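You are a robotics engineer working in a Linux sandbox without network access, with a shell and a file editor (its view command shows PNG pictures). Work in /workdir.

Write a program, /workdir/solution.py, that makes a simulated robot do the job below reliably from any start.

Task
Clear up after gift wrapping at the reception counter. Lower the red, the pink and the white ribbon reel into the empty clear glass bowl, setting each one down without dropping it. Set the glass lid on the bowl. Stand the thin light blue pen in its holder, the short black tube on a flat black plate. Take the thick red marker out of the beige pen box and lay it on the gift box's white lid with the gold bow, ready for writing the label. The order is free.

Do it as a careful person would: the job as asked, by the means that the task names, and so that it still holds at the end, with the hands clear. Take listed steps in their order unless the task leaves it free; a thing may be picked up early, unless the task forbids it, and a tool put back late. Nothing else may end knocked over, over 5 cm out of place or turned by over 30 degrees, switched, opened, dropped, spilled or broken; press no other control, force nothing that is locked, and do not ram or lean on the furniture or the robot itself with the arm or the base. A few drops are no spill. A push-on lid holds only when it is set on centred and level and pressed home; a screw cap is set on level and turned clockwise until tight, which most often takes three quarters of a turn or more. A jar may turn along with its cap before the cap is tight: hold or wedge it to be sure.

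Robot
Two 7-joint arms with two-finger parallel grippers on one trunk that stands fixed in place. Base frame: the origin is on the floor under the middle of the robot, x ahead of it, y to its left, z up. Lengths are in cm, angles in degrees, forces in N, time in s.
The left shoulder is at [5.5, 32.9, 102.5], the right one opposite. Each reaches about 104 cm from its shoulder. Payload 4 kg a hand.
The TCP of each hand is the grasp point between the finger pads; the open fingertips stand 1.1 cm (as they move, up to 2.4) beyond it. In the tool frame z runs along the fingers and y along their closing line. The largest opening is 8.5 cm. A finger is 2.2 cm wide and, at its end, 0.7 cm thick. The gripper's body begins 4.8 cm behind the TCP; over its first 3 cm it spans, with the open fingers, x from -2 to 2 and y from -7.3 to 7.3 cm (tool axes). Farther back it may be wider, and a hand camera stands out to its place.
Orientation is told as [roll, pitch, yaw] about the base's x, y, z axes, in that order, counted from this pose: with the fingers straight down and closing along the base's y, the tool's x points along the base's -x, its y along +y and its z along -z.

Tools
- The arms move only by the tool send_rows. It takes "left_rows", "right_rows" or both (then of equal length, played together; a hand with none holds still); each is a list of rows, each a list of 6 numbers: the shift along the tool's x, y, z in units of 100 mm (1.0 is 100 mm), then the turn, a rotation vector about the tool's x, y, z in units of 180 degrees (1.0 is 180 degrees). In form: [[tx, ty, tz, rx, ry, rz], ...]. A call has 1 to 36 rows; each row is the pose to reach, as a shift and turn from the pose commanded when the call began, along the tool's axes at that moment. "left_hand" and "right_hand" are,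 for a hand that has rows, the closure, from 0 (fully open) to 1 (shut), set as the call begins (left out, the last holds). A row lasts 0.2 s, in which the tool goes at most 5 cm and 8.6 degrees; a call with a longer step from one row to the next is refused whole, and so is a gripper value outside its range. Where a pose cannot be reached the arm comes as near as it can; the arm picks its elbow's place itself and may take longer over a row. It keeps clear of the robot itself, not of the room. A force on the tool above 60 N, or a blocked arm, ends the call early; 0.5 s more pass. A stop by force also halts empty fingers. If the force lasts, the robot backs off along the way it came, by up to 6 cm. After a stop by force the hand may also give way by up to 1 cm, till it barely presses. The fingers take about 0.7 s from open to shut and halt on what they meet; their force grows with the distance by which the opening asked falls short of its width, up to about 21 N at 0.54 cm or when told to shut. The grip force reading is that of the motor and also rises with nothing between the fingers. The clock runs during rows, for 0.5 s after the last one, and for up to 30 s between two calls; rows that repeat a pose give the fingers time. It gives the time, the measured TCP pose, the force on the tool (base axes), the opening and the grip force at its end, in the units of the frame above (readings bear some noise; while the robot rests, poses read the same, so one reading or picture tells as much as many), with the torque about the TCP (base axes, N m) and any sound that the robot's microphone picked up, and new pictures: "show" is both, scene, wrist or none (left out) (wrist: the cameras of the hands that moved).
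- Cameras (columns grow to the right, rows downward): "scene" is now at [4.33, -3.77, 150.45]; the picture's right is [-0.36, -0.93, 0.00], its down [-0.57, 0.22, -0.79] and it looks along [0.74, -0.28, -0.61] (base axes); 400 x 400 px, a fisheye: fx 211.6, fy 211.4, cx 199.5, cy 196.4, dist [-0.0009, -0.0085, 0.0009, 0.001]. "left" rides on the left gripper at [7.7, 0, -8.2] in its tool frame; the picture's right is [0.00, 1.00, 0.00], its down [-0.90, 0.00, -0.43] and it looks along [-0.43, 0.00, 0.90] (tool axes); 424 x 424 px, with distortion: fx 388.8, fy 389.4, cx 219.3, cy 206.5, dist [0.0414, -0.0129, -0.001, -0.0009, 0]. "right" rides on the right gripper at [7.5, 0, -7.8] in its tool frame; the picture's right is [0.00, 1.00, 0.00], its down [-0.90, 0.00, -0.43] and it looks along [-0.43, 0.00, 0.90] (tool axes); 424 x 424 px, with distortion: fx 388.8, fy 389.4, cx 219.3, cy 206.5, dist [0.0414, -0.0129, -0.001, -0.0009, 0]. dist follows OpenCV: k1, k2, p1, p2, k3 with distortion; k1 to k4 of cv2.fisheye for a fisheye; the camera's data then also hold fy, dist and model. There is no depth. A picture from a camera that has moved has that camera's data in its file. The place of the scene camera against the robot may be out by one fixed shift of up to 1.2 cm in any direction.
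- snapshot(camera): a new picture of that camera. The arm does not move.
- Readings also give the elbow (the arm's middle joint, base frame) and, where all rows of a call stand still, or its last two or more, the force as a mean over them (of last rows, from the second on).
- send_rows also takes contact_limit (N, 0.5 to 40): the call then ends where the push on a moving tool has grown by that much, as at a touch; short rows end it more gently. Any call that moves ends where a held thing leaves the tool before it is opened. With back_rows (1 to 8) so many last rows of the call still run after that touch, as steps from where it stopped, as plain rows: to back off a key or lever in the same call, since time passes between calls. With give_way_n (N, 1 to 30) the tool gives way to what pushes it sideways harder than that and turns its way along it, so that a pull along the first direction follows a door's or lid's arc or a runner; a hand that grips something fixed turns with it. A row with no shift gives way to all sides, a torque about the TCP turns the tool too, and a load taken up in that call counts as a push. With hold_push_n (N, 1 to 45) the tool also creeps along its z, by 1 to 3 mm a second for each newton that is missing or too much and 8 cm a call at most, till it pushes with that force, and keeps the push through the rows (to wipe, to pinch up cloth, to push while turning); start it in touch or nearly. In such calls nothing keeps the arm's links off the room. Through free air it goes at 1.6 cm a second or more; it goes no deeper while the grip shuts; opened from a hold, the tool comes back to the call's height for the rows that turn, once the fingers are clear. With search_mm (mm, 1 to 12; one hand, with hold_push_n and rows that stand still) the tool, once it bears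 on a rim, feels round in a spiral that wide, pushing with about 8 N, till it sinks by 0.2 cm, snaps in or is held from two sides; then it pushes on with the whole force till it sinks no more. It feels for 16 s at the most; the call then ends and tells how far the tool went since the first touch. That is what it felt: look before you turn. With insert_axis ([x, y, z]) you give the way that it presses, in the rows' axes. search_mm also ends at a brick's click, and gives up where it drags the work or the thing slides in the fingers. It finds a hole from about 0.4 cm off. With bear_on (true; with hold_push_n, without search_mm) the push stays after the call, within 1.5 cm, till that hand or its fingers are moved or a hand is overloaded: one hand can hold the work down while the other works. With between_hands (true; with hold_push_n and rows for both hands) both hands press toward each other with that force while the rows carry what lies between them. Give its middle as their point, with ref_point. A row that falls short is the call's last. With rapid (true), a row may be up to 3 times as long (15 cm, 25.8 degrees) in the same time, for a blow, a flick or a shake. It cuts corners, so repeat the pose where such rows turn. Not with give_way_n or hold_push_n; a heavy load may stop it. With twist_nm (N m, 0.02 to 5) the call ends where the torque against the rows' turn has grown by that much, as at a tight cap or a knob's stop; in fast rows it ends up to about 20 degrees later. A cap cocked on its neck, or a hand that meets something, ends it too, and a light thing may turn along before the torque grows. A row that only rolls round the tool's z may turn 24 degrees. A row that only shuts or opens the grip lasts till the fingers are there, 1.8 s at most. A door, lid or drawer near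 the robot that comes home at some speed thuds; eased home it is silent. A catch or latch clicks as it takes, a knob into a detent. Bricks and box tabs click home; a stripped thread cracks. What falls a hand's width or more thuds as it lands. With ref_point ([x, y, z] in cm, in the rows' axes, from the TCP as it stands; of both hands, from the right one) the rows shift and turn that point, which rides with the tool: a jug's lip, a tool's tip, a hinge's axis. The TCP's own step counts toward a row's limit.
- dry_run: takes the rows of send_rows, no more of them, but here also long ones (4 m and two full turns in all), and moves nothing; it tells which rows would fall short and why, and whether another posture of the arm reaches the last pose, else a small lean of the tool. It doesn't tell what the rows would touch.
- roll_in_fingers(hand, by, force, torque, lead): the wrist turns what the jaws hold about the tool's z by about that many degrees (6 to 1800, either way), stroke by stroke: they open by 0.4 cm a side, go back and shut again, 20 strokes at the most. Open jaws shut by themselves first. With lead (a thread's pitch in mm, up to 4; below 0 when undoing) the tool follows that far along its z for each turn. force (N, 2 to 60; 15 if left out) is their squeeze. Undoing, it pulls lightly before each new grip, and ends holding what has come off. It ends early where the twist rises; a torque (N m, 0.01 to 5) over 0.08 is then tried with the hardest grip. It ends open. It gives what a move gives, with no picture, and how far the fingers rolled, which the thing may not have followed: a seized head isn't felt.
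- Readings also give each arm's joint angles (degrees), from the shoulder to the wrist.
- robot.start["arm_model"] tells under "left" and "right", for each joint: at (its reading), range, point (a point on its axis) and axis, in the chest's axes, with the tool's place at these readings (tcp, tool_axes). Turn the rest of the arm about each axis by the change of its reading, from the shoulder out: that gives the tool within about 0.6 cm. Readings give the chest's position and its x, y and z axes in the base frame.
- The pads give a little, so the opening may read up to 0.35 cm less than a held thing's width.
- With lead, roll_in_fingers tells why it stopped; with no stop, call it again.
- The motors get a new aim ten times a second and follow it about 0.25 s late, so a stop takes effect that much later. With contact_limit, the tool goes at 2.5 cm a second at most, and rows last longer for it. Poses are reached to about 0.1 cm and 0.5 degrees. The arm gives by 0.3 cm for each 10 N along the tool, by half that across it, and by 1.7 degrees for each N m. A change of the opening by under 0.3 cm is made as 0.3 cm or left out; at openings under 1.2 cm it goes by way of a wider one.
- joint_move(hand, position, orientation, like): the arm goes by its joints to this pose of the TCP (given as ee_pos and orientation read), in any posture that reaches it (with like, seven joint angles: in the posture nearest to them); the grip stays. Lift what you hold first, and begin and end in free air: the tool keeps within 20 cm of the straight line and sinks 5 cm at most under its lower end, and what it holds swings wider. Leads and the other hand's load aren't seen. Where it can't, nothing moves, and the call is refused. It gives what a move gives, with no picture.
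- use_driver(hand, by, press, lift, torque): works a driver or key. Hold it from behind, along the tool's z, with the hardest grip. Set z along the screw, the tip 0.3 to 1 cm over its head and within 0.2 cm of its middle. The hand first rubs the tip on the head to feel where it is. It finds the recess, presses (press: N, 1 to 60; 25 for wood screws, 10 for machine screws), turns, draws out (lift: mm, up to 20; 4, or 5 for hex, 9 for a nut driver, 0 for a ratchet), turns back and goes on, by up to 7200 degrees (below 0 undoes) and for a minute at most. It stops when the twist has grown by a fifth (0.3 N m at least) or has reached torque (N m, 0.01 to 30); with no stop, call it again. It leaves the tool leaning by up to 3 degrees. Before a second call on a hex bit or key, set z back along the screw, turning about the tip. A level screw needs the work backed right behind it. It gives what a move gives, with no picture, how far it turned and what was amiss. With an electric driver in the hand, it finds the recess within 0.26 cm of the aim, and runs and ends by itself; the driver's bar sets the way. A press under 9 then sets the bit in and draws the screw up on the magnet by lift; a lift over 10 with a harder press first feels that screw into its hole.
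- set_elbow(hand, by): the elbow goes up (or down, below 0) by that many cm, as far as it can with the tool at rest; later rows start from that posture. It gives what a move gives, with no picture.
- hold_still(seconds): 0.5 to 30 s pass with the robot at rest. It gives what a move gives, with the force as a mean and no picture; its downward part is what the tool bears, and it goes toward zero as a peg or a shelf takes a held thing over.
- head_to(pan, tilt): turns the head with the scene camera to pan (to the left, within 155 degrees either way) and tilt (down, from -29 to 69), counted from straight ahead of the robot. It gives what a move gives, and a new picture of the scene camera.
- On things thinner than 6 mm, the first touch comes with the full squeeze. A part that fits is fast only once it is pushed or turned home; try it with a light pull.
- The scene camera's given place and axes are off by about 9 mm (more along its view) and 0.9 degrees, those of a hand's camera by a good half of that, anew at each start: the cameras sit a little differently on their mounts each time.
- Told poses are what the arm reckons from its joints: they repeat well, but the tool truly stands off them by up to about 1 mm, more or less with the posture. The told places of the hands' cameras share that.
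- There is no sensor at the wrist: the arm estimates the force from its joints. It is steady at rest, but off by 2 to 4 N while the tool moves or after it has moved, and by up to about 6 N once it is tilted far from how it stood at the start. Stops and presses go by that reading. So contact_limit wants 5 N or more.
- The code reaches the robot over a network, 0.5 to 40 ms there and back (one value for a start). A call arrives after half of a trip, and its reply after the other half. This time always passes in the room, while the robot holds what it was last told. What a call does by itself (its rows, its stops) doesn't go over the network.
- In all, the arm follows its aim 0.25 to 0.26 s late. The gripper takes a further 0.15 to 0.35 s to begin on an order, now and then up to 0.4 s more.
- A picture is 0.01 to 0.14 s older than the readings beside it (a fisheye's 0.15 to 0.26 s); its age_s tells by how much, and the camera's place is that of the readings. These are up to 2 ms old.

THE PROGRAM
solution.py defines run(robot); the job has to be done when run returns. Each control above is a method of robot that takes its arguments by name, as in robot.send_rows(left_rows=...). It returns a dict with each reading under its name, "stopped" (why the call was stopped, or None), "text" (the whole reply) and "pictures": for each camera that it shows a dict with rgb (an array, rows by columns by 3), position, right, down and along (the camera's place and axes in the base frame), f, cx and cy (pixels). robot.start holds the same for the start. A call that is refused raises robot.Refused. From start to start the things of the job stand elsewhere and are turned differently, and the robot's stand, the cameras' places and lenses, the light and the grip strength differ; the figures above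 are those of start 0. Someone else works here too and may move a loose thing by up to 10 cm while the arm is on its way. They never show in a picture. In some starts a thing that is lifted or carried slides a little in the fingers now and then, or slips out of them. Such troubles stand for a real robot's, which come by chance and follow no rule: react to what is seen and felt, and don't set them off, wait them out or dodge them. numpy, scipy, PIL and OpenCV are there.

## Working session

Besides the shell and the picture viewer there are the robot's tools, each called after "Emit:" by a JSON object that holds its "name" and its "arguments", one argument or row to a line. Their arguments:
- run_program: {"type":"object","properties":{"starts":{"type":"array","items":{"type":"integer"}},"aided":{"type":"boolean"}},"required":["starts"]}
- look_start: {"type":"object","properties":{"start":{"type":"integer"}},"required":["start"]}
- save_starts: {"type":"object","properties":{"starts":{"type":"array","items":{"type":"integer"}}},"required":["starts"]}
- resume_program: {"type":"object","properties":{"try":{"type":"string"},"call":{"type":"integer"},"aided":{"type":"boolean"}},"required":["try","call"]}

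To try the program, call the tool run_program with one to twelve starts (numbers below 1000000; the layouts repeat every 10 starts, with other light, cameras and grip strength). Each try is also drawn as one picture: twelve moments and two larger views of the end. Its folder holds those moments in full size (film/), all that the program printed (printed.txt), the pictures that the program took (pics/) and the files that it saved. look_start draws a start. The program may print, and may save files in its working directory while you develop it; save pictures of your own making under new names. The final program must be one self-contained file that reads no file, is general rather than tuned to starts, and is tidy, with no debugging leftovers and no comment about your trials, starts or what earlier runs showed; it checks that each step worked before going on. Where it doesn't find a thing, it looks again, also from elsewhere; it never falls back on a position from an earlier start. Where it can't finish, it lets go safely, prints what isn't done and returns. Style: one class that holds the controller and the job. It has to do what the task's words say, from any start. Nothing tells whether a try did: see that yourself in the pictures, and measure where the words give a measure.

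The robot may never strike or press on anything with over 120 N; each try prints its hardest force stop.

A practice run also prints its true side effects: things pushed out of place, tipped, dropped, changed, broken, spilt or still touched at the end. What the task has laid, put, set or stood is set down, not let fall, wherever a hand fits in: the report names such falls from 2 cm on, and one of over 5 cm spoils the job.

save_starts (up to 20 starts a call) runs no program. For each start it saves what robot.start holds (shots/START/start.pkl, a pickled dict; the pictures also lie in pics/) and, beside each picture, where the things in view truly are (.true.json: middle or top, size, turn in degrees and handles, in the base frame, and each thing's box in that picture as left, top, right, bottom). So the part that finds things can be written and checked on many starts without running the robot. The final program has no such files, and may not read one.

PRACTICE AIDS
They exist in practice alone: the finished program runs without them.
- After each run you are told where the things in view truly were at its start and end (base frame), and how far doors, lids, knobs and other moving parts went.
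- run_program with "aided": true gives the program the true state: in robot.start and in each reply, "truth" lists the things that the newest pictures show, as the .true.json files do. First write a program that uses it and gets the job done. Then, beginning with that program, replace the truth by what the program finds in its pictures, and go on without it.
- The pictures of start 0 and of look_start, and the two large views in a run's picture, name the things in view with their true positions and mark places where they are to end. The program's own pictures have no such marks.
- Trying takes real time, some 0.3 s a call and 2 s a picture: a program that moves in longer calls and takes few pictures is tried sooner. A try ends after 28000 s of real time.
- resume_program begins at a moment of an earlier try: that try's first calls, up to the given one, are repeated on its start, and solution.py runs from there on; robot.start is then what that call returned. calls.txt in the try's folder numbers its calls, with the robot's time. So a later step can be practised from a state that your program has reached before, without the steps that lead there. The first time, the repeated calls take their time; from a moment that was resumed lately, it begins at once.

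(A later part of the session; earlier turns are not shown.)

```bash
cd /workdir; cat parts/c_vision.py
```

```text
    # ---------------------------------------------------------------- pictures

    def make_view(self, hand, picture, pose, opening):
        """A hand camera's picture with its geometry and colour masks."""
        axes = np.array([picture["right"], picture["down"], picture["along"]], float).T
        rgb = np.asarray(picture["rgb"], np.float32)
        optics = np.r_[picture["f"], picture["fy"], picture["cx"], picture["cy"], picture["dist"][:4]]
        view = Item(hand=hand, rgb=rgb, optics=optics, tool=pose, opening=opening, masks=colour_masks(rgb),
                    told=(np.array(picture["position"], float), Rotation.from_matrix(axes).as_matrix()))
        self.aim_view(view)
        return view

    def aim_view(self, view):
        """Apply the camera's calibration, and mark the pixels that the fingers leave free."""
        mount = self.mount[view.hand]
        view.eye, view.axes = compose(view.told, (mount[:3], turn(mount[3:], 1)))
        free = np.full(view.rgb.shape[:2], 255, np.uint8)
        tip, half = fingertip(view.opening), view.opening / 2
        for side in (-1, 1):
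            for y, z in (((0, 0.9), (0, -3.8)), ((0, 1.6), (-1.2, -3.8)), ((0, 3.2), (-3.6, -5.5))):
                corners = np.array([[x, side * (half + b), tip + c] for x, b, c in product((-1.2, 1.2), y, z)])
                pixels = self.project(view, view.tool[0] + corners @ view.tool[1].T)
                cv2.fillConvexPoly(free, cv2.convexHull(pixels.astype(np.int32)), 0)
        width = 7 if self.calibrated else 41
        free = cv2.erode(free, cv2.getStructuringElement(cv2.MORPH_ELLIPSE, (width, width)))
        free[:2], free[-2:], free[:, :2], free[:, -2:] = 0, 0, 0, 0
        view.free = (free > 0).astype(np.float32)

    @staticmethod
    def project(view, points):
        return lens((points - view.eye) @ view.axes, view.optics)

    @staticmethod
    def rays(view, pixels):
        fx, fy, cx, cy = view.optics[:4]
        matrix = np.array([[fx, 0, cx], [0, fy, cy], [0, 0, 1]])
        flat = cv2.undistortPoints(np.array(pixels, float).reshape(-1, 1, 2), matrix, view.optics[4:])[:, 0]
        return unit(np.c_[flat, np.ones(len(flat))] @ view.axes.T).reshape(np.shape(pixels)[:-1] + (3,))

    def at_height(self, view, pixels, z):
        rays = self.rays(view, pixels)
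        return view.eye + rays * ((z - view.eye[2]) / np.minimum(rays[..., 2:], -0.05))

    def blobs(self, view, colour, height):
        """Patches of a colour, measured in cm as if they lay at this height above the counter."""
        mask = cv2.morphologyEx(view.masks[colour].astype(np.uint8), cv2.MORPH_OPEN, np.ones((3, 3), np.uint8))
        inner = cv2.erode(view.free, np.ones((3, 3), np.uint8))
        found = []
        for contour in cv2.findContours(mask, cv2.RETR_EXTERNAL, cv2.CHAIN_APPROX_NONE)[0]:
            area = cv2.contourArea(contour)
            if area < 60:
                continue
            hull = cv2.convexHull(contour)
            moments = cv2.moments(hull)
            pixel = np.array([moments["m10"], moments["m01"]]) / moments["m00"]
            point = self.at_height(view, pixel, self.counter + height)
            scale = (point - view.eye) @ view.axes[:, 2] / view.optics[0]
            _, sides, slant = cv2.minAreaRect(hull)
            along = heading(slant + 90 * (sides[1] > sides[0]))[:2]
            found.append(Item(view=view, pixel=pixel, point=point, contour=contour[:, 0].astype(float), along=along,
                              length=(max(sides) + 1) * scale, width=(min(sides) + 1) * scale,
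                              solidity=area / moments["m00"], cut=inner[contour[:, 0, 1], contour[:, 0, 0]].min() == 0))
        return found

    @staticmethod
    def agreeing(sightings, tolerance):
        """The largest group of sightings, one to a view, that point at the same place."""
        best, best_rank = [], (0, 0)
        for seed in sightings:
            group = {}
            for sighting in sorted(sightings, key=lambda s: -np.linalg.norm(s.point - seed.point)):
                if np.linalg.norm(sighting.point - seed.point) < tolerance:
                    group[id(sighting.view)] = sighting
            rank = (len(group), -np.std([s.point for s in group.values()], axis=0).sum())
            if rank > best_rank:
                best, best_rank = list(group.values()), rank
        return best

    def reel_sightings(self, views, name, height=REEL_HEIGHT / 2):
        return [b for view in views for b in self.blobs(view, LOOKS[name].colour, height)
                if not b.cut and 2.3 < b.width < 4.6 and 3.1 < b.length < 5.3 and b.solidity > 0.85]

    def timer_sightings(self, views):
        return [b for view in views for b in self.blobs(view, "red", LOOKS["timer"].rest)
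                if not b.cut and 7.6 < b.width and b.length < 10.5 and b.solidity > 0.85]

    def barrel_sightings(self, views):
        return [b for view in views for b in self.blobs(view, "cyan", PEN_RADIUS)
                if not b.cut and 0.6 < b.width < 1.7 and 6.0 < b.length < PEN_BARREL + 2.5]

    # ---------------------------------------------------------------- outlines

    def outline(self, view, name, pose):
        """Points of a thing's outline (in its own axes), their pixels and outward normals."""
        points = LOOKS[name].points
        pixels = self.project(view, pose[0] + points @ pose[1].T)
        hull = cv2.convexHull(pixels.astype(np.float32), returnPoints=False)[:, 0]
        own, normals = [np.zeros((0, 3))], [np.zeros((0, 2))]
        for a, b in zip(hull, np.roll(hull, -1)):
            side = pixels[b] - pixels[a]
            length = np.linalg.norm(side)
            if length < 0.5 or (name in REELS and points[a, 2] != points[b, 2]):
                continue
            count = int(np.clip(length / 5, 1, 30))
            own.append(points[a] + np.outer((np.arange(count) + 0.5) / count, points[b] - points[a]))
            normals.append(np.tile([side[1] / length, -side[0] / length], (count, 1)))
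        own = np.vstack(own)
        return own, self.project(view, pose[0] + own @ pose[1].T), np.vstack(normals)

    def edges(self, view, name, pose, reach):
        """Where the picture shows a thing's outline, up to reach pixels from where pose puts it."""
        own, pixels, normals = self.outline(view, name, pose)
        steps = np.arange(-reach - 1.5, reach + 1.6, 0.5)
        lines = pixels[:, None] + normals[:, None] * steps[:, None]
        seen = sample(view.free, lines[:, len(steps) // 2 - 4:len(steps) // 2 + 5]).min(1) > 0.99 if len(own) else []
        if np.sum(seen) < 3:
            return None
        own, pixels, normals, lines = own[seen], pixels[seen], normals[seen], lines[seen]
        colour = LOOKS[name].colour
        profile = sample(view.rgb, lines) @ np.float32(CONTRAST[colour])
        inside = sample(view.masks[colour].astype(np.float32), lines - 2 * normals[:, None])
        fall = np.zeros_like(profile)
        fall[:, 2:-2] = profile[:, :-4] + profile[:, 1:-3] - profile[:, 3:-1] - profile[:, 4:]
        rows = np.arange(len(own))
        best = np.argmax((fall * (inside > 0.5) * sample(view.free, lines))[:, 3:-3], axis=1) + 3
        before, top, after = fall[rows, best - 1], fall[rows, best], fall[rows, best + 1]
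        good = (top > 30) & (top >= before) & (top >= after) & (inside[rows, best] > 0.5)
        offset = steps[best] + 0.25 * (before - after) / np.minimum(before + after - 2 * top, -1e-6)
        return Item(view=view, name=name, own=own[good], normals=normals[good], offsets=offset[good],
                    pixels=(pixels + normals * offset[:, None])[good], tried=len(own))

    def adjust(self, marks, poses, slack, calibrate=False):
        """Poses that fit the marks best. slack[name] is how far a thing may shift and turn
        (base axes); with calibrate the cameras' mounts and the counter's height are fitted too."""
        names = list(poses)
        scale = np.concatenate([slack[n] for n in names] + [np.r_[[0.5] * 3, [0.8] * 3] * calibrate] * 2 + [[2.0 * calibrate]])
        free = np.flatnonzero(scale)
        counts = [len(m.own) for m in marks]
        thing = np.repeat([names.index(m.name) for m in marks], counts)
        hand = np.repeat([HANDS.index(m.view.hand) for m in marks], counts)
        eye, axes, optics = (np.repeat(values, counts, axis=0) for values in zip(
            *[(*m.view.told, m.view.optics) for m in marks]))
        weight = np.repeat([min(1.0, np.sqrt(12 / max(n, 1))) for n in counts], counts)
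        arms = np.vstack([m.own @ poses[m.name][1].T for m in marks])
        pixels, normals = np.vstack([m.pixels for m in marks]), np.vstack([m.normals for m in marks])
        standing = np.array([[name not in HANDS] for name in names]) * UP
        origins, mounts = np.array([poses[n][0] for n in names]), np.array([self.mount[h] for h in HANDS])

        def unpack(x):
            change = np.zeros(len(scale))
            change[free] = x * scale[free]
            moves, rise = change[:-1].reshape(-1, 6), change[-1]
            turns = Rotation.from_rotvec(moves[:-2, 3:], degrees=True).as_matrix()
            return origins + moves[:-2, :3] + rise * standing, turns, mounts + moves[-2:], rise

        def misses(x):
            places, turns, mount, _ = unpack(x)
            world = places[thing] + np.einsum("nij,nj->ni", turns[thing], arms)
            seen = np.einsum("ni,nij->nj", world - eye, axes) - mount[hand, :3]
            seen = np.einsum("ni,nij->nj", seen, Rotation.from_rotvec(mount[:, 3:], degrees=True).as_matrix()[hand])
            return np.sum((lens(seen, optics) - pixels) * normals, axis=1)

        x, trust = np.zeros(len(free)), np.ones(len(arms))
        for spread in (4.0, 1.5, 0.8):
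            x = least_squares(lambda x: np.r_[misses(x) * weight * trust, 0.3 * x], x, method="lm", max_nfev=8 * len(x) + 8).x
            trust = 1 / np.sqrt(1 + (misses(x) / spread) ** 2)
        places, turns, mount, rise = unpack(x)
        if calibrate:
            self.mount, self.counter = dict(zip(HANDS, mount)), self.counter + rise
            for view in {id(m.view): m.view for m in marks}.values():
                self.aim_view(view)
        return {n: (places[i], turns[i] @ poses[n][1]) for i, n in enumerate(names)}

    def fit(self, views, name, pose, slack, reaches=(8, 4, 2)):
        """Fit a thing's outline in the views. Gives its pose and the share of the outline found."""
        for reach in reaches:
            marks = [m for m in (self.edges(view, name, pose, reach) for view in views) if m]
            if sum(len(m.own) for m in marks) < 8:
                return pose, 0.0
            pose = self.adjust(marks, {name: pose}, {name: slack})[name]
        marks = [m for m in (self.edges(view, name, pose, 2) for view in views) if m]
        return pose, sum(np.sum(np.abs(m.offsets) < 1.5) for m in marks) / max(1, sum(m.tried for m in marks))

    def calibrate_roughly(self, views):
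        """Fit the cameras' mounts to the middles of the round, brightly coloured things."""
        groups = {name: self.agreeing(self.reel_sightings(views, name), 3.0) for name in REELS}
        groups["timer"] = self.agreeing(self.timer_sightings(views), 3.0)
        groups["pen"] = self.agreeing(self.barrel_sightings(views), 3.0)
        groups = {name: group for name, group in groups.items() if len(group) > 1}
        marks = [Item(view=s.view, name=name, own=np.zeros((2, 3)), pixels=np.tile(s.pixel, (2, 1)), normals=np.eye(2))
                 for name, group in groups.items() for s in group]
        if len(marks) < 8:
            return False
        poses = {name: (np.mean([s.point for s in group], axis=0), np.eye(3)) for name, group in groups.items()}
        self.calibrated = True
        self.adjust(marks, poses, dict.fromkeys(poses, [5, 5, 0.05, 0, 0, 0]), calibrate=True)
        for view in views:
            self.aim_view(view)
        return True

    def pad_edges(self, views, reach):
        """Edges of the open finger pads, found in the mean of one hand's views."""
        view = views[0]
        image = np.log(np.mean([v.rgb for v in views], axis=(0, 3)) + 20)
        steps = np.arange(-reach, reach + 0.1, 0.5)
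        marks = []
        for side, (start, end, dark) in product(((1, 1, 1), (1, -1, 1)), PAD_EDGES):
            own = np.linspace(start, end, 6) * side
            pixels, darker = (self.project(view, view.tool[0] + p @ view.tool[1].T)
                              for p in (own, own + 0.1 * np.multiply(dark, side)))
            normal = unit(pixels[-1] - pixels[0])[::-1] * [1, -1]
            normal *= np.sign(normal @ (darker[0] - pixels[0]))
            lines = pixels[:, None] + normal * steps[:, None]
            inside = np.all((lines > 1) & (lines < np.subtract(image.shape[::-1], 2)), axis=(1, 2))
            if inside.sum() < 3:
                continue
            fall = -np.gradient(np.convolve(sample(image, lines[inside]).mean(0), [0.25, 0.5, 0.25], "valid"))
            k = np.argmax(fall[1:-1]) + 1
            if fall[k] > 0.02:
                part = 0.25 * (fall[k - 1] - fall[k + 1]) / min(fall[k - 1] + fall[k + 1] - 2 * fall[k], -1e-9)
                offset = steps[k + 1] + np.clip(part, -0.5, 0.5)
                marks.append(Item(view=view, name=view.hand, own=own[inside], pixels=pixels[inside] + offset * normal,
                                  normals=np.tile(normal, (inside.sum(), 1)), offsets=np.full(inside.sum(), offset)))
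        return marks

    def calibrate(self, views):
        """Fit mounts, counter and things together to the things' outlines and the finger pads."""
        poses = {name: pose for name, pose in self.things.items() if name in LOOKS}
        slack = {name: [1, 1, 0.3 if name == "timer" else 0.03, 0, 0, 3 * (name in ("pen", "gift box", "pen box"))]
                 for name in poses}
        by_hand = {hand: [v for v in views if v.hand == hand] for hand in HANDS}
        for hand in HANDS:
            poses[hand], slack[hand] = by_hand[hand][0].tool, [0] * 6
        for reach, pad_reach in ((4, 14), (3, 5), (2, 4)):
            marks = [m for m in (self.edges(v, n, poses[n], reach) for v in views for n in poses if n in LOOKS) if m]
            marks += [m for hand in HANDS for m in self.pad_edges(by_hand[hand], pad_reach)]
            poses = self.adjust(marks, poses, slack, calibrate=True)
        self.things.update({name: pose for name, pose in poses.items() if name in LOOKS})
```

```bash
cd /workdir; cat parts/d_find.py
```

```text
    # ---------------------------------------------------------------- finding things

    def plan_view(self, views, height, near, cell, colour=None):
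        """The views laid over each other on a level plane at this height above the counter.
        near is (middle, half sides). Gives the cells' places, edges and share of a colour."""
        places = np.asarray(near[0])[:2] + square_grid(near[1], cell)
        points = np.dstack([places, np.full(places.shape[:2], self.counter + height)])
        seen, edges, share = 0.5, 0j, 0.0
        for view in views:
            pixels = self.project(view, points)
            free = cv2.erode(sample(view.free, pixels), np.ones((3, 3), np.uint8))
            pixel_size = np.linalg.norm(view.eye - points.mean(axis=(0, 1))) / view.optics[0]
            grey = cv2.GaussianBlur(view.rgb.mean(axis=2), (0, 0), max(0.7, 0.5 * cell / pixel_size))
            size, direction = edge_field(sample(np.log(grey + 15), pixels))
            seen, edges = seen + free, edges + free * direction * np.tanh(size / cell / 0.45)
            if colour:
                share = share + free * sample(view.masks[colour].astype(np.float32), pixels)
        return Item(places=places, edges=edges / seen + 0 * places[..., 0], share=share / seen, seen=seen - 0.5)

    def standing(self, place, height=0.0, yaw=0.0):
        return np.array([place[0], place[1], self.counter + height]), turn(UP, yaw)

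    @staticmethod
    def widened(near, by):
        return near[0], np.add(near[1], by)

    @staticmethod
    def peak_within(score, places, near):
        return peak(np.where(within(places, near), score, -1), places)

    def find_rectangle(self, views, size, near, cell, colour, weight, yaws):
        """Middle, yaw and score of a level rectangle; weight tells how its colour counts."""
        radius = np.hypot(*size[:2]) / 2 + 1
        plan = self.plan_view(views, size[2], self.widened(near, radius), cell, colour)
        grid = square_grid(radius, cell)
        best = (None, 0.0, -1.0)
        for yaw in yaws:
            distance = box_distance(grid @ turn(UP, yaw)[:2, :2], np.array(size[:2]) / 2)
            score = correlate(plan.edges, outline_template(distance, cell))
            if colour:
                score += weight * correlate(plan.share, (distance < -0.5) / np.sum(distance < -0.5))
            place, value = self.peak_within(score, plan.places, near)
            if value > best[2]:
                best = (place, yaw, value)
        return best

    def find_box(self, views, name, near):
        size, colour, weight, least = {"gift box": (GIFT_SIZE, "white", 0.5, 0.5),
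                                       "pen box": (PEN_BOX_SIZE, None, 0.0, 0.2),
                                       "folder": (FOLDER_SIZE, "plain", 0.4, 0.3)}[name]
        place, yaw, _ = self.find_rectangle(views, size, near, 0.5, colour, weight, np.arange(-90, 90, 2.5))
        place, yaw, score = self.find_rectangle(views, size, (place, 1.5), 0.2, colour, weight, yaw + np.arange(-3, 3.1, 0.5))
        self.quality[name] = score
        pose = self.standing(place, size[2], yaw - 180 * (heading(yaw + 90) @ [*place, 0] < 0))
        if score < least:
            return None
        return self.fit(views, name, pose, [1, 1, 0, 0, 0, 3], (4, 2))[0] if name in LOOKS else pose

    def lobed_rim(self, views, height, place, radius, cell=0.08):
        """Middle and score of the fluted rim of the bowl or the lid, close to place."""
        plan = self.plan_view(views, height, (place, radius + 2), cell)
        grid = square_grid(radius + 1, cell)
        distance, angle = np.linalg.norm(grid, axis=-1), np.arctan2(grid[..., 1], grid[..., 0])
        return max((self.peak_within(correlate(plan.edges, outline_template(
            distance - radius - FLUTE_DEPTH * np.cos(FLUTES * angle + phase), FLUTE_BLUR)), plan.places, (place, 0.9))
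            for phase in np.linspace(0, 2 * np.pi, 6, endpoint=False)), key=lambda found: found[1])

    def find_bowl(self, views, near):
        cell = 0.25
        plan = self.plan_view(views, BOWL_HEIGHT, self.widened(near, BOWL_RADIUS + 1), cell)
        distance = np.linalg.norm(square_grid(BOWL_RADIUS + 1, cell), axis=-1)
        score = correlate(plan.edges, outline_template(distance - BOWL_RIM, 0.3))
        place, score = self.lobed_rim(views, BOWL_HEIGHT, self.peak_within(score, plan.places, near)[0], BOWL_RIM)
        self.quality["bowl"] = score
        return self.standing(place) if score > 0.12 else None

    def lid_scores(self, views, near, height, cell=0.25):
        """Maps of how well the lid's rim, and the meeting point of its ribs, fit each place."""
        rim, apex = (self.plan_view(views, height + h, self.widened(near, LID_RADIUS + 1), cell) for h in (LID_EDGE, LID_APEX))
        distance = np.linalg.norm(square_grid(LID_RADIUS + 1, cell), axis=-1)
        ribs = ((distance > 2.0) & (distance < 7.0)) / np.maximum(distance, 1)
        return (rim.places, correlate(rim.edges, outline_template(distance - LID_RIM, 0.3)),
                correlate(apex.edges, -ribs / ribs.sum() * edge_field(distance)[1]))

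    def find_lid(self, views, near, height=0.0):
        """The lid, standing level at this height above the counter."""
        places, rim, ribs = self.lid_scores(views, near, height)
        place, rough = self.peak_within(np.minimum(rim, ribs) + 0.3 * (rim + ribs), places, near)
        place, score = self.lobed_rim(views, height + LID_EDGE, place, LID_RIM)
        self.quality["lid"] = (rough, score)
        return self.standing(place, height) if rough > 0.12 else None

    def find_holder(self, views, near):
        """The holder, by the bright ring on its tube and then the edges of its plate."""
        cell = 0.15
        plan = self.plan_view(views, HOLDER_HEIGHT, self.widened(near, 2), cell, "shiny")
        distance = np.linalg.norm(square_grid(2, cell), axis=-1)
        ring, outside = np.abs(distance - 0.8) < 0.18, np.abs(distance - 1.55) < 0.25
        score = (correlate(plan.edges, outline_template(distance - RING_RADIUS, 0.12))
                 + correlate(plan.share, ring / ring.sum() - outside / outside.sum()))
        place, value = self.peak_within(score, plan.places, near)
        pose, share = self.fit(views, "holder", self.standing(place, HOLDER_HEIGHT), [1, 1, 0, 0, 0, 0], (3, 2))
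        self.quality["holder"] = (value, share)
        if value < 0.5 or share < 0.4:
            return None
        yaw = self.find_rectangle(views, HOLDER_PLATE, (pose[0], 0.2), 0.12, None, 0, np.arange(-90, 90, 6.0))[1]
        return pose[0], turn(UP, yaw)

    def in_bowl(self, place):
        return "bowl" in self.things and np.linalg.norm((place - self.things["bowl"][0])[:2]) < BOWL_INSIDE - 1

    def find_reel(self, views, name, near):
        """A reel that stands, or lies on its side, on the counter or in the bowl."""
        sightings = [s for s in self.reel_sightings(views, name) if within(s.point, near)]
        best, best_score = None, 0.5
        for _ in range(4):
            group = self.agreeing(sightings, 1.2)
            if not group:
                break
            sightings = [s for s in sightings if not any(s is member for member in group)]
            place, seen = np.mean([s.point for s in group], axis=0), [s.view for s in group]
            floor = BOWL_FLOOR * self.in_bowl(place)
            place = np.mean([self.at_height(s.view, s.pixel, self.counter + floor + REEL_HEIGHT / 2) for s in group], axis=0)
            pose, share = self.fit(seen, name, self.standing(place, floor + REEL_HEIGHT / 2), [1, 1, 0, 0, 0, 0], (5, 2))
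            for azimuth in range(0, 180, 30) if share < 0.6 else ():
                start = self.standing(place, floor + REEL_RADIUS)[0], lying_axes(azimuth)
                lying, lying_share = self.fit(seen, name, start, [1, 1, 0, 0, 0, 15], (4, 2))
                if lying_share - 0.1 > share:
                    pose, share = lying, lying_share - 0.1
            score = share * self.colour_share(views, name, pose) + 0.1 * min(len(group), 3) - 0.1
            if score > best_score:
                best, best_score = pose, score
        self.quality[name] = best_score
        return best

    def colour_share(self, views, name, pose):
        """The share of the views with a free sight of a thing's upper end that show its colour there."""
        point = pose[0] + pose[1][:, 2] * (LOOKS[name].points[0, 2] - 1.3)
        looks = [(v, self.project(v, point[None])) for v in views if self.in_sight(v.eye, point, name)]
        hits = [sample(v.masks[LOOKS[name].colour].astype(np.float32), p)[0] for v, p in looks if sample(v.free, p)[0] > 0.9]
        return np.mean(hits) if hits else 0.0

    def find_timer(self, views, near):
        group = self.agreeing([s for s in self.timer_sightings(views) if within(s.point, near)], 1.5)
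        if not group:
            return None
        return self.fit(views, "timer", (np.mean([s.point for s in group], axis=0), np.eye(3)), [1, 1, 0.3, 0, 0, 0])[0]

    def rod_guesses(self, views, name):
        """Upper ends and directions of a pen's barrel or a marker, from its coloured patches:
        lying on the counter under one patch, or where the planes through two patches meet."""
        radius = radius_of(name)
        patches = [b for view in views for b in self.blobs(view, LOOKS[name].colour, radius)
                   if b.length > 1.4 * b.width and b.width < 6 * radius and b.solidity > 0.6]
        for blob in patches:
            reach = (blob.contour - blob.pixel) @ blob.along
            blob.ends = blob.pixel + np.outer([reach.min(), reach.max()], blob.along)
            blob.rays = self.rays(blob.view, blob.ends)
            blob.normal = unit(np.cross(*blob.rays))
            blob.girth = blob.width / np.linalg.norm(blob.point - blob.view.eye)
        guesses = []
        for blob in patches:
            first, last = self.at_height(blob.view, blob.ends, self.counter + radius)
            if np.linalg.norm(last - first) > 8 and blob.width < 3.2 * radius:
                guesses += [(first, unit(first - last)), (last, unit(last - first))]
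        for a, b in combinations(patches, 2):
            if a.view is b.view or np.linalg.norm(np.cross(a.normal, b.normal)) < 0.2:
                continue
            axis = unit(np.cross(a.normal, b.normal))
            axis *= np.sign(axis[2])
            ends = [max((p.view.eye + ray * ((q.view.eye - p.view.eye) @ q.normal / (ray @ q.normal)) for ray in p.rays),
                        key=axis.dot) for p, q in ((a, b), (b, a))]
            widths = [p.girth * np.linalg.norm(end - p.view.eye) for p, end in zip((a, b), ends)]
            end = np.mean(ends, axis=0)
            if np.linalg.norm(ends[0] - ends[1]) < 2.5 and 0 < end[2] - self.counter < 21 and max(widths) < 3.6 * radius:
                guesses.append((end - 0.5 * radius * axis, axis))
        return guesses

    def find_rod(self, views, name, near, expected=None):
        """The pen or a marker, standing, leaning or lying."""
        half = SOLIDS[name][0][1][1]
        guesses = [(end - half * axis, shortest_turn(UP, axis)) for end, axis in self.rod_guesses(views, name)]
        guesses = [g for g in guesses if within(g[0], near)]
        guesses.sort(key=lambda g: -self.rod_support(views, name, g))
        fits = [self.fit_rod(views, name, guess) for guess in guesses[:3]]
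        pose = max(fits, key=lambda fit: self.rod_support(views, name, fit), default=None)
        if expected and within(expected[0], near):
            kept = self.fit_rod(views, name, expected)
            if pose is None or self.rod_support(views, name, kept) > 0.85 * self.rod_support(views, name, pose):
                pose = kept
        self.quality[name] = (len(guesses), self.rod_support(views, name, pose) if pose else 0)
        if pose is None or self.rod_support(views, name, pose) < 2 or self.colour_share(views, name, pose) < 0.6:
            return None
        if name == "pen" and abs(pose[1][2, 2]) < 0.7:
            flipped = pose[0] + (PEN_LENGTH - PEN_BARREL) * pose[1][:, 2], pose[1] @ turn([1, 0, 0], 180)
            pose = max((pose, flipped), key=lambda p: self.tip_contrast(views, p))
        return pose

    def lies_flat(self, name, pose):
        """Whether a round thing lies on its side on the counter."""
        return abs(pose[1][2, 2]) < 0.12 and pose[0][2] - self.counter < radius_of(name) + 0.5

    def fit_rod(self, views, name, pose):
        """Fit a rod from a guess; one that lies on the counter or stands upright stays exactly so."""
        slack = [1, 1, 1, 4, 4, 0]
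        if self.lies_flat(name, pose):
            pose, slack = (self.standing(pose[0], radius_of(name))[0], lying_axes(azimuth_of(pose[1][:, 2]))), [1, 1, 0, 0, 0, 3]
        elif name != "pen" and pose[1][2, 2] > 0.997 and abs(pose[0][2] - self.counter - LOOKS[name].rest) < 0.7:
            pose, slack = self.standing(pose[0] + 6 * pose[1][:, 2], LOOKS[name].rest), [1, 1, 0.05, 0, 0, 0]
        elif pose[1][2, 2] < 0.7:
            slack = [1, 1, 1, 4, 4, 4]
        return self.fit(views, name, pose, slack, (9, 4, 2))[0]

    def rod_support(self, views, name, pose):
        """The length of a rod that the views show in its colour, less any beyond its upper end."""
        top, bottom = LOOKS[name].points[[0, -1], 2]
        along = np.r_[top + 1.6, top + 2.2, np.arange(top - 0.3, bottom, -0.5)]
        weights = np.r_[-2.0, -2.0, np.full(len(along) - 2, 0.5)]
        pixels = [self.project(view, pose[0] + np.outer(along, pose[1][:, 2])) for view in views]
        return sum(weights @ (sample(v.masks[LOOKS[name].colour].astype(np.float32), p) * sample(v.free, p))
                   for v, p in zip(views, pixels))

    def tip_contrast(self, views, pose):
        """How strongly lengthwise edges show where this pose of the pen puts its dark tip."""
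        along = np.linspace(0.6, PEN_LENGTH - PEN_BARREL - 0.8, 16) - PEN_LENGTH / 2
        values = []
        for view in views:
            across = unit(np.cross(pose[1][:, 2], pose[0] - view.eye))
            pixels = self.project(view, pose[0] + along[:, None, None] * pose[1][:, 2] + np.arange(-0.7, 0.71, 0.1)[:, None] * across)
            if sample(view.free, pixels).min() > 0.9:
                profile = np.median(np.log(sample(view.rgb, pixels).mean(axis=2) + 15), axis=0)
                values.append(np.abs(np.diff(profile, 2)).sum())
        return np.median(values) if values else 0.0

    def find_counter(self, views):
        """The dark, bare part of the counter's top in front of and between the things on it."""
        plan = self.plan_view(views, 0.0, WHOLE_COUNTER, 1.0, "dark")
        stands = np.array([self.things[n][0][:2] for n in self.things if n != "folder"])
        bare = (plan.share * (plan.seen + 0.5) > 0.8 * plan.seen) & (plan.seen > 2.5)
        bare &= (plan.places[..., 0] < stands[:, 0].max() - 4) & (np.abs(plan.places[..., 1] - WHOLE_COUNTER[0][1]) < 35)
        labels = cv2.connectedComponents(cv2.morphologyEx(np.uint8(bare), cv2.MORPH_OPEN, np.ones((3, 3), np.uint8)))[1]
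        largest = np.argmax(np.bincount(labels.ravel(), minlength=2)[1:]) + 1
        self.counter_edges = ConvexHull(np.r_[plan.places[labels == largest], stands]).equations

    def in_sight(self, eye, point, name):
        """Whether no other opaque thing stands between an eye and a point of a thing."""
        line = np.linspace(point, eye, 40)[1:]
        return self.distances(line, ignore=(name, "bowl", "lid")).min() > 0.1

    def find(self, views, name, near=WHOLE_COUNTER):
        """The pose of a thing as the views show it, or None."""
        if name in REELS:
            return self.find_reel(views, name, near)
        if name in ("pen", "marker", "blue marker"):
            return self.find_rod(views, name, near, self.things.get(name))
        if name == "pen box" and near is WHOLE_COUNTER:
            markers = [self.things[n][0] for n in ("marker", "blue marker") if n in self.things and self.things[n][1][2, 2] > 0.7]
            return self.find_box(views, name, (markers[-1], 6.0)) if markers else None
        if name == "lid":
            return self.find_lid(views, near, self.things["lid"][0][2] - self.counter if "lid" in self.things else 0.0)
        finders = {"timer": self.find_timer, "holder": self.find_holder, "bowl": self.find_bowl}
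        return finders[name](views, near) if name in finders else self.find_box(views, name, near)
```

```bash
cd /workdir; cat parts/e_plan.py parts/f_job.py
```

```text
    # ---------------------------------------------------------------- planning

    def room_at(self, name, poses, ignore=()):
        """The distance that a thing would keep from the others in each of these poses."""
        places, axes = stacked(poses)
        points = places[:, None] + solid_points(name) @ axes.transpose(0, 2, 1)
        return self.distances(points, (name, *ignore)).min(axis=1)

    def resting(self, name, places, floor):
        """Poses of a thing set down at these places, in groups that are the same to the eye."""
        if name in GRIP_PLACES or is_lying(self.things[name]):
            return [[(self.standing(place, floor + radius_of(name))[0], lying_axes(azimuth))]
                    for place in places for azimuth in range(0, 360, 15)]
        return [variants(name, self.standing(place, floor - SOLIDS[name][0][0][1])) for place in places]

    def goals(self, name):
        """The poses in which a thing may end, and how well liked each of them is."""
        place, axes = self.things[SUPPORTS[name]]
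        if name == "lid":
            groups = [variants(name, (place + LID_SEAT * UP, np.eye(3)))]
        elif name == "pen":
            groups = [variants(name, (place + (PEN_LENGTH / 2 - HOLDER_DEPTH) * UP, np.eye(3)))]
        elif name == "marker":
            groups = self.resting(name, [place], GIFT_SIZE[2] + BOW_HEIGHT)
        else:
            spots = np.r_[circle(5.0, 0, 20), circle(3.8, 0, 18), circle(2.5, 0, 12), circle(1.2, 0, 6)]
            groups = self.resting(name, place + spots, BOWL_FLOOR)
        room = self.room_at(name, [group[0] for group in groups], () if name in REELS else (SUPPORTS[name],))
        goals = [(pose, min(like, 1.2)) for group, like in zip(groups, 2 * room - 0.5 if name in REELS else room / 2 - 0.5)
                 if like > 0 for pose in group]
        to_come = sum(not self.is_done(reel) for reel in REELS if reel != name)
        return self.packed(name, goals, to_come) if name in REELS and to_come and goals else goals

    def packed(self, name, goals, to_come):
        """Goals in the bowl, liked no better than the room they leave for the reels still to come."""
        spots, spot_of = np.unique([pose[0][:2] for pose, _ in goals], axis=0, return_inverse=True)
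        spots = np.c_[spots, np.full(len(spots), self.counter + BOWL_FLOOR + REEL_HEIGHT / 2)]
        later = [(pose, 1.0) for spot in spots for pose in variants(name, (spot, np.eye(3)))]
        eases, homes, rooms = [], [], []
        for hand, grasp in product(HANDS, grasps(name, False)[2:16:2]):
            ease = self.put_ease(name, hand, grasp, later)
            good = np.flatnonzero(ease > 0.1)
            if len(good):
                places, axes = self.tool_poses([later[k][0] for k in good], grasp)
                own, room = hand_points(grasp.width + OPEN_TO_LEAVE)
                points = (places[:, None] + own[room < 0.25] @ axes.transpose(0, 2, 1)).reshape(-1, 3)
                fingers = np.array([solid_distance(name, points - spot).reshape(len(good), -1).min(axis=1) for spot in spots])
                eases.append(ease[good])
                homes.append(good * len(spots) // len(later))
                rooms.append(np.minimum(fingers - 0.2, 2 * (cdist(spots, spots[homes[-1]]) - 2 * REEL_RADIUS) - 0.5))
        if not eases:
            return goals
        eases, homes, rooms = np.concatenate(eases), np.concatenate(homes), np.hstack(rooms)
        outlook = np.minimum(eases, rooms)
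        if to_come > 1:
            outlook = np.array([np.minimum(row, np.minimum(row, rooms).max(axis=1)[homes]) for row in outlook])
        outlook = np.maximum(outlook.max(axis=1), 0.01)
        return [(pose, min(like, outlook[spot])) for (pose, like), spot in zip(goals, spot_of.ravel())]

    def spare_places(self, name):
        """Groups of poses on the bare counter where a thing can be left for a while."""
        places = (np.asarray(WHOLE_COUNTER[0]) + square_grid(WHOLE_COUNTER[1], 2.5)).reshape(-1, 2)

        def inside(points):
            return -(points[..., :2] @ self.counter_edges[:, :2].T + self.counter_edges[:, 2]).max(axis=-1)

        places = places[inside(places) > 3.0]
        places = places[self.distances(np.c_[places, np.full(len(places), self.counter + 0.5)], (name,)) > 2.0]
        groups = self.resting(name, places, 0.0)
        if not groups:
            return []
        places, axes = stacked([group[0] for group in groups])
        edge = inside(places[:, None] + solid_points(name) @ axes.transpose(0, 2, 1)).min(axis=1)
        room = np.minimum(self.room_at(name, [group[0] for group in groups]), edge + 0.5)
        return [groups[k] for k in np.argsort(-room)[:400] if room[k] > 1.0]

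    def stopovers(self, name):
        """Poses on the counter from which another grasp takes a thing to its goal, with their likings."""
        groups, goals = self.spare_places(name), self.goals(name)
        if not groups or not goals:
            return []
        poses = [pose for group in groups for pose in group]
        onward = sorted(((self.put_ease(name, hand, grasp, goals).max(), hand, grasp)
                         for hand, grasp in product(HANDS, grasps(name, is_lying(poses[0])))), key=lambda option: -option[0])
        eases = [np.minimum(ease, self.pick_ease(name, hand, grasp, poses)) for ease, hand, grasp in onward[:8]]
        liking = np.max(eases, axis=0).reshape(len(groups), -1).max(axis=1)
        return [(pose, liking[k]) for k in np.argsort(-liking)[:40 * 24 // len(groups[0]) // 4] if liking[k] > 0
                for pose in groups[k]]

    def lift_height(self, name):
        """How far a thing is raised before it is carried off: out of the pen box or the holder, if it is in."""
        place, axes = self.things[name]
        if name not in GRIP_PLACES or is_lying((place, axes)):
            return 2.0
        lowest = place[2] + SOLIDS[name][0][0][1] * abs(axes[2, 2])
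        rims = [self.things[n][0][2] for n in ("pen box", "holder") if n in self.things
                and np.linalg.norm((place - self.things[n][0])[:2]) < (8 if n == "pen box" else 3)]
        return max([2.0] + [rim + 1.5 - lowest for rim in rims])

    @staticmethod
    def tool_poses(poses, grasp):
        places, axes = stacked(poses)
        return places + axes @ grasp.pose[0], axes @ grasp.pose[1]

    def access(self, name, hand, grasp, poses, opening, rise, enough):
        """How well a hand with this grasp comes in, fits and rises, for each pose of the thing."""
        places, axes = self.tool_poses(poses, grasp)
        shifts = (0.0, -STANDOFF * axes[:, :, 2], rise * UP, -STANDOFF / 2 * axes[:, :, 2])
        ease = np.where(np.all([posture(hand, places + shift, axes).reach > 0 for shift in shifts[:3]], axis=0), 2.0, -1.0)
        for shift in shifts:
            keep = ease > 0
            if keep.any():
                ease[keep] = np.minimum(ease[keep], self.ease(hand, (places + shift)[keep], axes[keep], opening,
                                                              enough, ignore=(name,), low=True))
        return ease

    def pick_ease(self, name, hand, grasp, poses, rise=2.0):
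        return self.access(name, hand, grasp, poses, grasp.width + OPEN_TO_TAKE, rise, 1.3)

    def put_ease(self, name, hand, grasp, goals):
        fits = self.access(name, hand, grasp, [pose for pose, _ in goals], grasp.width + OPEN_TO_LEAVE, HOVER[name], 1.0)
        return np.minimum([like for _, like in goals], fits) * (1 + 0.1 * fits.clip(0, 1))

    def plan(self, name):
        """Choose hand, grasp and goal for a thing; the goal is a stopover where no one grasp does it."""
        starts = variants(name, self.things[name])
        picks = []
        for hand, grasp in product(HANDS, grasps(name, is_lying(starts[0]))):
            eases = self.pick_ease(name, hand, grasp, starts, self.lift_height(name))
            if eases.max() > 0:
                picks.append(Item(name=name, hand=hand, pose=grasp.pose, width=grasp.width,
                                  start=starts[np.argmax(eases)], ease=eases.max()))
        picks.sort(key=lambda pick: -pick.ease)
        options = self.options(picks, self.goals(name), True)
        if not options or options[0].ease < 0.25:
            options = sorted(options[:15] + self.options(picks[:12], self.stopovers(name), False), key=lambda o: -o.ease)
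        option = self.deliverable(options)
        if not option:
            raise RuntimeError(f"no grasp takes the {name} to its place")
        return option

    def options(self, picks, goals, final):
        """The best goals for each of these ways to hold a thing, best first."""
        found = []
        for pick in picks if goals else []:
            eases = self.put_ease(pick.name, pick.hand, pick, goals)
            found += [Item(pick=pick, goal=goals[k][0], final=final, ease=min(pick.ease, eases[k]) + 0.1 * (pick.ease * eases[k]))
                      for k in np.argsort(-eases)[:4] if eases[k] > 0]
        return sorted(found, key=lambda option: -option.ease)

    def deliverable(self, options):
        """The first of the options for which there is a free way from the grasp to the goal."""
        for option in options[:30]:
            load, tool = option.pick, compose(option.goal, option.pick.pose)
            start = self.pose(load.hand) if self.held else shifted(compose(load.start, load.pose), self.lift_height(load.name) * UP)
            stops = [start] + [gate_of(tool)] * (load.name not in ("pen", "lid")) + [shifted(tool, HOVER[load.name] * UP)]
            try:
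                option.way = [pose for a, b in zip(stops, stops[1:]) for pose in self.route(load.hand, a, b, load.width, load)]
            except RuntimeError:
                continue
            return option
        return None

    def is_done(self, name):
        """Whether a thing, as last seen, is where it belongs."""
        if name not in self.things or SUPPORTS[name] not in self.things or (self.held and self.held.name == name):
            return False
        place, axes = compose(inverse(self.things[SUPPORTS[name]]), self.things[name])
        if name == "lid":
            return np.hypot(*place[:2]) < 1.2 and abs(place[2] - LID_SEAT) < 1
        if name == "pen":
            mouth = place - axes[:, 2] * place[2] / max(axes[2, 2], 0.1)
            return axes[2, 2] > 0.95 and np.hypot(*mouth[:2]) < 0.7 and place[2] < PEN_LENGTH / 2 - HOLDER_DEPTH + 1.2
        if name == "marker":
            return box_distance(place[:2], np.array(GIFT_SIZE[:2]) / 2) < -0.5 and 0 < place[2] < 4.6 and abs(axes[2, 2]) < 0.4
        return self.in_bowl(self.things[name][0])

    # ---------------------------------------------------------------- looking

    def look(self, hand):
        self.note(self.robot.snapshot(camera=hand))
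        return self.make_view(hand, self.reply["pictures"][hand], self.pose(hand), self.opening(hand))

    def update(self, views, name, near=WHOLE_COUNTER):
        """Take over a thing's pose if the views show it. Tells whether they do."""
        pose = self.find(views, name, near)
        if pose is not None:
            self.things[name] = pose
        return pose is not None

    def survey_views(self, shift=(0, 0, 0)):
        views = []
        for hand in HANDS:
            self.park(other(hand))
            self.set_fingers(hand, FULL_OPENING)
            for target, *angles in SURVEY[hand]:
                pose = view_pose(np.add(target, shift), *angles)
                if self.ease(hand, *stacked([pose]), FULL_OPENING)[0] > 0:
                    self.travel(hand, pose)
                    views.append(self.look(hand))
            self.park(hand)
        return views

    def survey(self):
        """Look over the whole counter, calibrate the cameras and find everything on it."""
        views = []
        for shift in SURVEY_SHIFTS:
            views += self.survey_views(shift)
            if not self.calibrate_roughly(views):
                continue
            for name in ("timer", "gift box", "marker", "blue marker", "pen box", "holder", "pen", *REELS):
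                self.update(views, name)
            self.calibrate(views)
            for name in ("bowl", "lid", "folder"):
                self.update(views, name)
            self.find_counter(views)
            if all(name in self.things for name in SOLIDS):
                return
        if self.counter_edges is None:
            raise RuntimeError("the things on the counter were not found")

    def search(self, name):
        """Look over the whole counter for a thing that is not where it was."""
        self.things.pop(name, None)
        views = []
        for shift in SURVEY_SHIFTS:
            views += self.survey_views(shift)
            if self.update(views, name):
                return
        raise RuntimeError(f"the {name} is nowhere to be seen")

    def viewpoints(self, hand, target, name, distances, count=2):
        """Poses, near to the hand, from which its camera sees a place from different sides."""
        poses = [view_pose(target, *choice) for choice in product(distances, range(-120, 121, 15), (20, 35, 50, 65, 80), (0, -75, 75))]
        ease = self.ease(hand, *stacked(poses), self.opening(hand), 3.0, load=self.load(hand))
        poses = [pose for pose, e in zip(poses, ease) if e > 0.5 and pose[0][2] > self.counter + 14]
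        middles, radii = self.arm_balls(other(hand))
        found, last = [], self.pose(hand)
        for _ in range(count):
            def cost(pose):
                sight = target - pose[0] - pose[1] @ CAMERA_PLACE
                alike = max([50 - angle_between(sight, seen) for _, seen in found] + [0])
                return 0.2 * np.linalg.norm(pose[0] - last[0]) + 0.05 * turn_between(pose[1], last[1]) + np.linalg.norm(sight) + alike

            for pose in sorted(poses, key=cost):
                eye = pose[0] + pose[1] @ CAMERA_PLACE
                if self.in_sight(eye, target, name) and np.all(cdist(np.linspace(target, eye, 20)[5:], middles) > radii):
                    found.append((pose, target - eye))
                    last = pose
                    break
        return [pose for pose, _ in found]

    def observe(self, hand, target, name, distances=(32, 38, 44), count=2):
        """Pictures of a place from different sides."""
        views = []
        for pose in self.viewpoints(hand, target, name, distances, count):
            self.travel(hand, pose)
            views.append(self.look(hand))
        return views

    def inspect(self, hand, name):
        """Look again, with a free hand, at a thing where it was last known to be."""
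        place = self.things[name][0]
        self.set_fingers(hand, FULL_OPENING)
        return self.update(self.observe(hand, self.landmark(name), name), name, (place, 13))

    def landmark(self, name):
        """The point of a thing at which to look."""
        place, axes = self.things[name]
        return place + axes[:, 2] * {"marker": 7.0, "pen": 1.0, "bowl": 5.0, "lid": 3.0}.get(name, 0.0)

    def has_moved(self, views, name, tolerance=1.2):
        """Find a thing again close to where it was; tells whether it has moved."""
        before = self.things[name]
        if not self.update(views, name, (before[0], 2.0)):
            return True
        return np.linalg.norm(self.things[name][0] - before[0]) > tolerance

    # ---------------------------------------------------------------- handling things

    def pick_up(self, pick):
        """Take a thing as planned, after a close look. Tells whether it was still there."""
        name, hand = pick.name, pick.hand
        self.park(other(hand))
        self.set_fingers(hand, pick.width + OPEN_TO_TAKE)
        self.travel(hand, backed(compose(pick.start, pick.pose), STANDOFF))
        if self.has_moved([self.look(hand)], name):
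            self.find_again(hand, name)
            return False
        start = min(variants(name, self.things[name]), key=lambda pose: turn_between(pose[1], pick.start[1]))
        tool, rise = compose(start, pick.pose), self.lift_height(name)
        self.glide(hand, backed(tool, STANDOFF / 2), GUARD)
        if name in GRIP_PLACES and self.lies_flat(name, start):
            self.glide(hand, shifted(tool, 1.2 * UP), GUARD)
            touch = self.touch_down(hand, tool, 0.8)
            if touch is None or touch > 0.4:
                raise RuntimeError(f"the counter was not felt beside the {name}")
            self.glide(hand, shifted(self.pose(hand), 0.17 * UP))
        else:
            self.glide(hand, tool, GUARD)
        self.set_fingers(hand, 0)
        if abs(self.opening(hand) - pick.width) > 0.2 + 0.2 * pick.width:
            self.set_fingers(hand, pick.width + OPEN_TO_TAKE)
            self.glide(hand, backed(self.pose(hand), STANDOFF), GUARD)
            self.find_again(hand, name)
            return False
        self.held = pick
        self.glide(hand, shifted(self.pose(hand), rise * UP))
        return True

    def find_again(self, hand, name):
        if not self.inspect(hand, name):
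            self.search(name)

    def carry(self, option):
        """Bring the held thing over its goal, checking on the way that the goal is still there."""
        held, support = self.held, SUPPORTS[self.held.name]
        for _ in range(4):
            tool = compose(option.goal, held.pose)
            if held.name not in ("pen", "lid"):
                self.travel(held.hand, gate_of(tool))
                if option.final and self.has_moved([self.look(held.hand)], support, 0.7):
                    option = self.replan(support)
                    continue
            *way, hover = self.route(held.hand, self.pose(held.hand), shifted(tool, HOVER[held.name] * UP))
            for waypoint in way:
                self.glide(held.hand, waypoint)
            self.glide(held.hand, hover, None if held.name in ("pen", "lid") else GUARD)
            return option
        raise RuntimeError(f"the {support} does not stay in its place")

    def replan(self, support):
        """Find a support again with the free hand, and choose a new goal for the held thing."""
        helper = other(self.held.hand)
        found = self.inspect(helper, support)
        self.park(helper)
        if not found:
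            del self.things[support]
        return self.deliverable(self.options([self.held], self.goals(self.held.name) if found else [], True)) or self.spare_option()

    def spare_option(self):
        """A bare place on the counter for the held thing."""
        poses = [(pose, 1.0) for group in self.spare_places(self.held.name) for pose in group]
        option = self.deliverable(self.options([self.held], poses, False))
        if not option:
            raise RuntimeError(f"there is no place to put the {self.held.name}")
        return option

    def aim_pen(self, goal):
        """With the free hand's camera, bring the held pen upright over the holder's mouth."""
        held, helper = self.held, other(self.held.hand)
        self.set_fingers(helper, FULL_OPENING)
        for _ in range(4):
            views = self.observe(helper, self.things["holder"][0] + 6 * UP, "pen", (27, 32, 38))
            if len(views) < 2 or not self.update(views, "holder", (self.things["holder"][0], 1.5)):
                raise RuntimeError("the holder is not under the pen")
            ring = self.fit(views, "holder", self.things["holder"], [1, 1, 0.2, 0, 0, 0], (2, 2))[0][0]
            pen = self.find(views, "pen", (self.things["pen"][0], 4.0))
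            if pen is None:
                raise RuntimeError("the pen is not seen in the fingers")
            pen = pen[0], shortest_turn(self.things["pen"][1][:, 2], pen[1][:, 2]) @ self.things["pen"][1]
            held.pose = compose(inverse(pen), self.pose(held.hand))
            goal = ring + (PEN_LENGTH / 2 - HOLDER_DEPTH) * UP, shortest_turn(pen[1][:, 2], UP) @ pen[1]
            miss = np.linalg.norm((pen[0] - PEN_LENGTH / 2 * pen[1][:, 2] - ring)[:2])
            self.quality["holder"] = self.quality["pen"] = (miss, angle_between(pen[1][:, 2], UP))
            self.glide(held.hand, shifted(compose(goal, held.pose), HOVER["pen"] * UP), GUARD)
            if miss < 0.12 and angle_between(pen[1][:, 2], UP) < 2.0:
                return goal
        raise RuntimeError("the pen does not stay over the holder")

    def put_down(self, option):
        """Carry the held thing to its goal, lower it until it bears, let go and look at it."""
        name, hand = self.held.name, self.held.hand
        option = self.carry(option)
        goal = self.aim_pen(option.goal) if option.final and name == "pen" else option.goal
        touch = self.touch_down(hand, compose(goal, self.held.pose), 1.5)
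        if touch is None or touch > 1.0:
            self.glide(hand, shifted(compose(goal, self.held.pose), HOVER[name] * UP))
            raise RuntimeError(f"the {name} did not come to rest as it should")
        width, self.held = self.held.width, None
        self.set_fingers(hand, width + OPEN_TO_LEAVE)
        self.things[name] = goal
        self.glide(hand, backed(self.pose(hand), STANDOFF), GUARD)
        self.park(other(hand))
        if name not in REELS or self.has_moved([self.look(hand)], name):
            self.find_again(hand, name)

    # ---------------------------------------------------------------- the job

    def bring(self, name):
        """Bring a thing to where it belongs, in as many goes as it takes."""
        for _ in range(GOES):
            try:
                for needed in (SUPPORTS[name], name):
                    if needed not in self.things:
                        self.search(needed)
                if self.is_done(name):
                    return
                option = self.plan(name)
                if self.pick_up(option.pick):
                    self.put_down(option)
            except (RuntimeError, self.robot.Refused) as problem:
                print(f"{name}: {problem}")
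                raise

    def tidy(self):
        for hand in HANDS:
            self.unwind(hand)
        self.survey()
        for name in SUPPORTS:
            self.bring(name)
        for hand in HANDS:
            self.park(hand)
        print("Not done:", [name for name in SUPPORTS if not self.is_done(name)])
```

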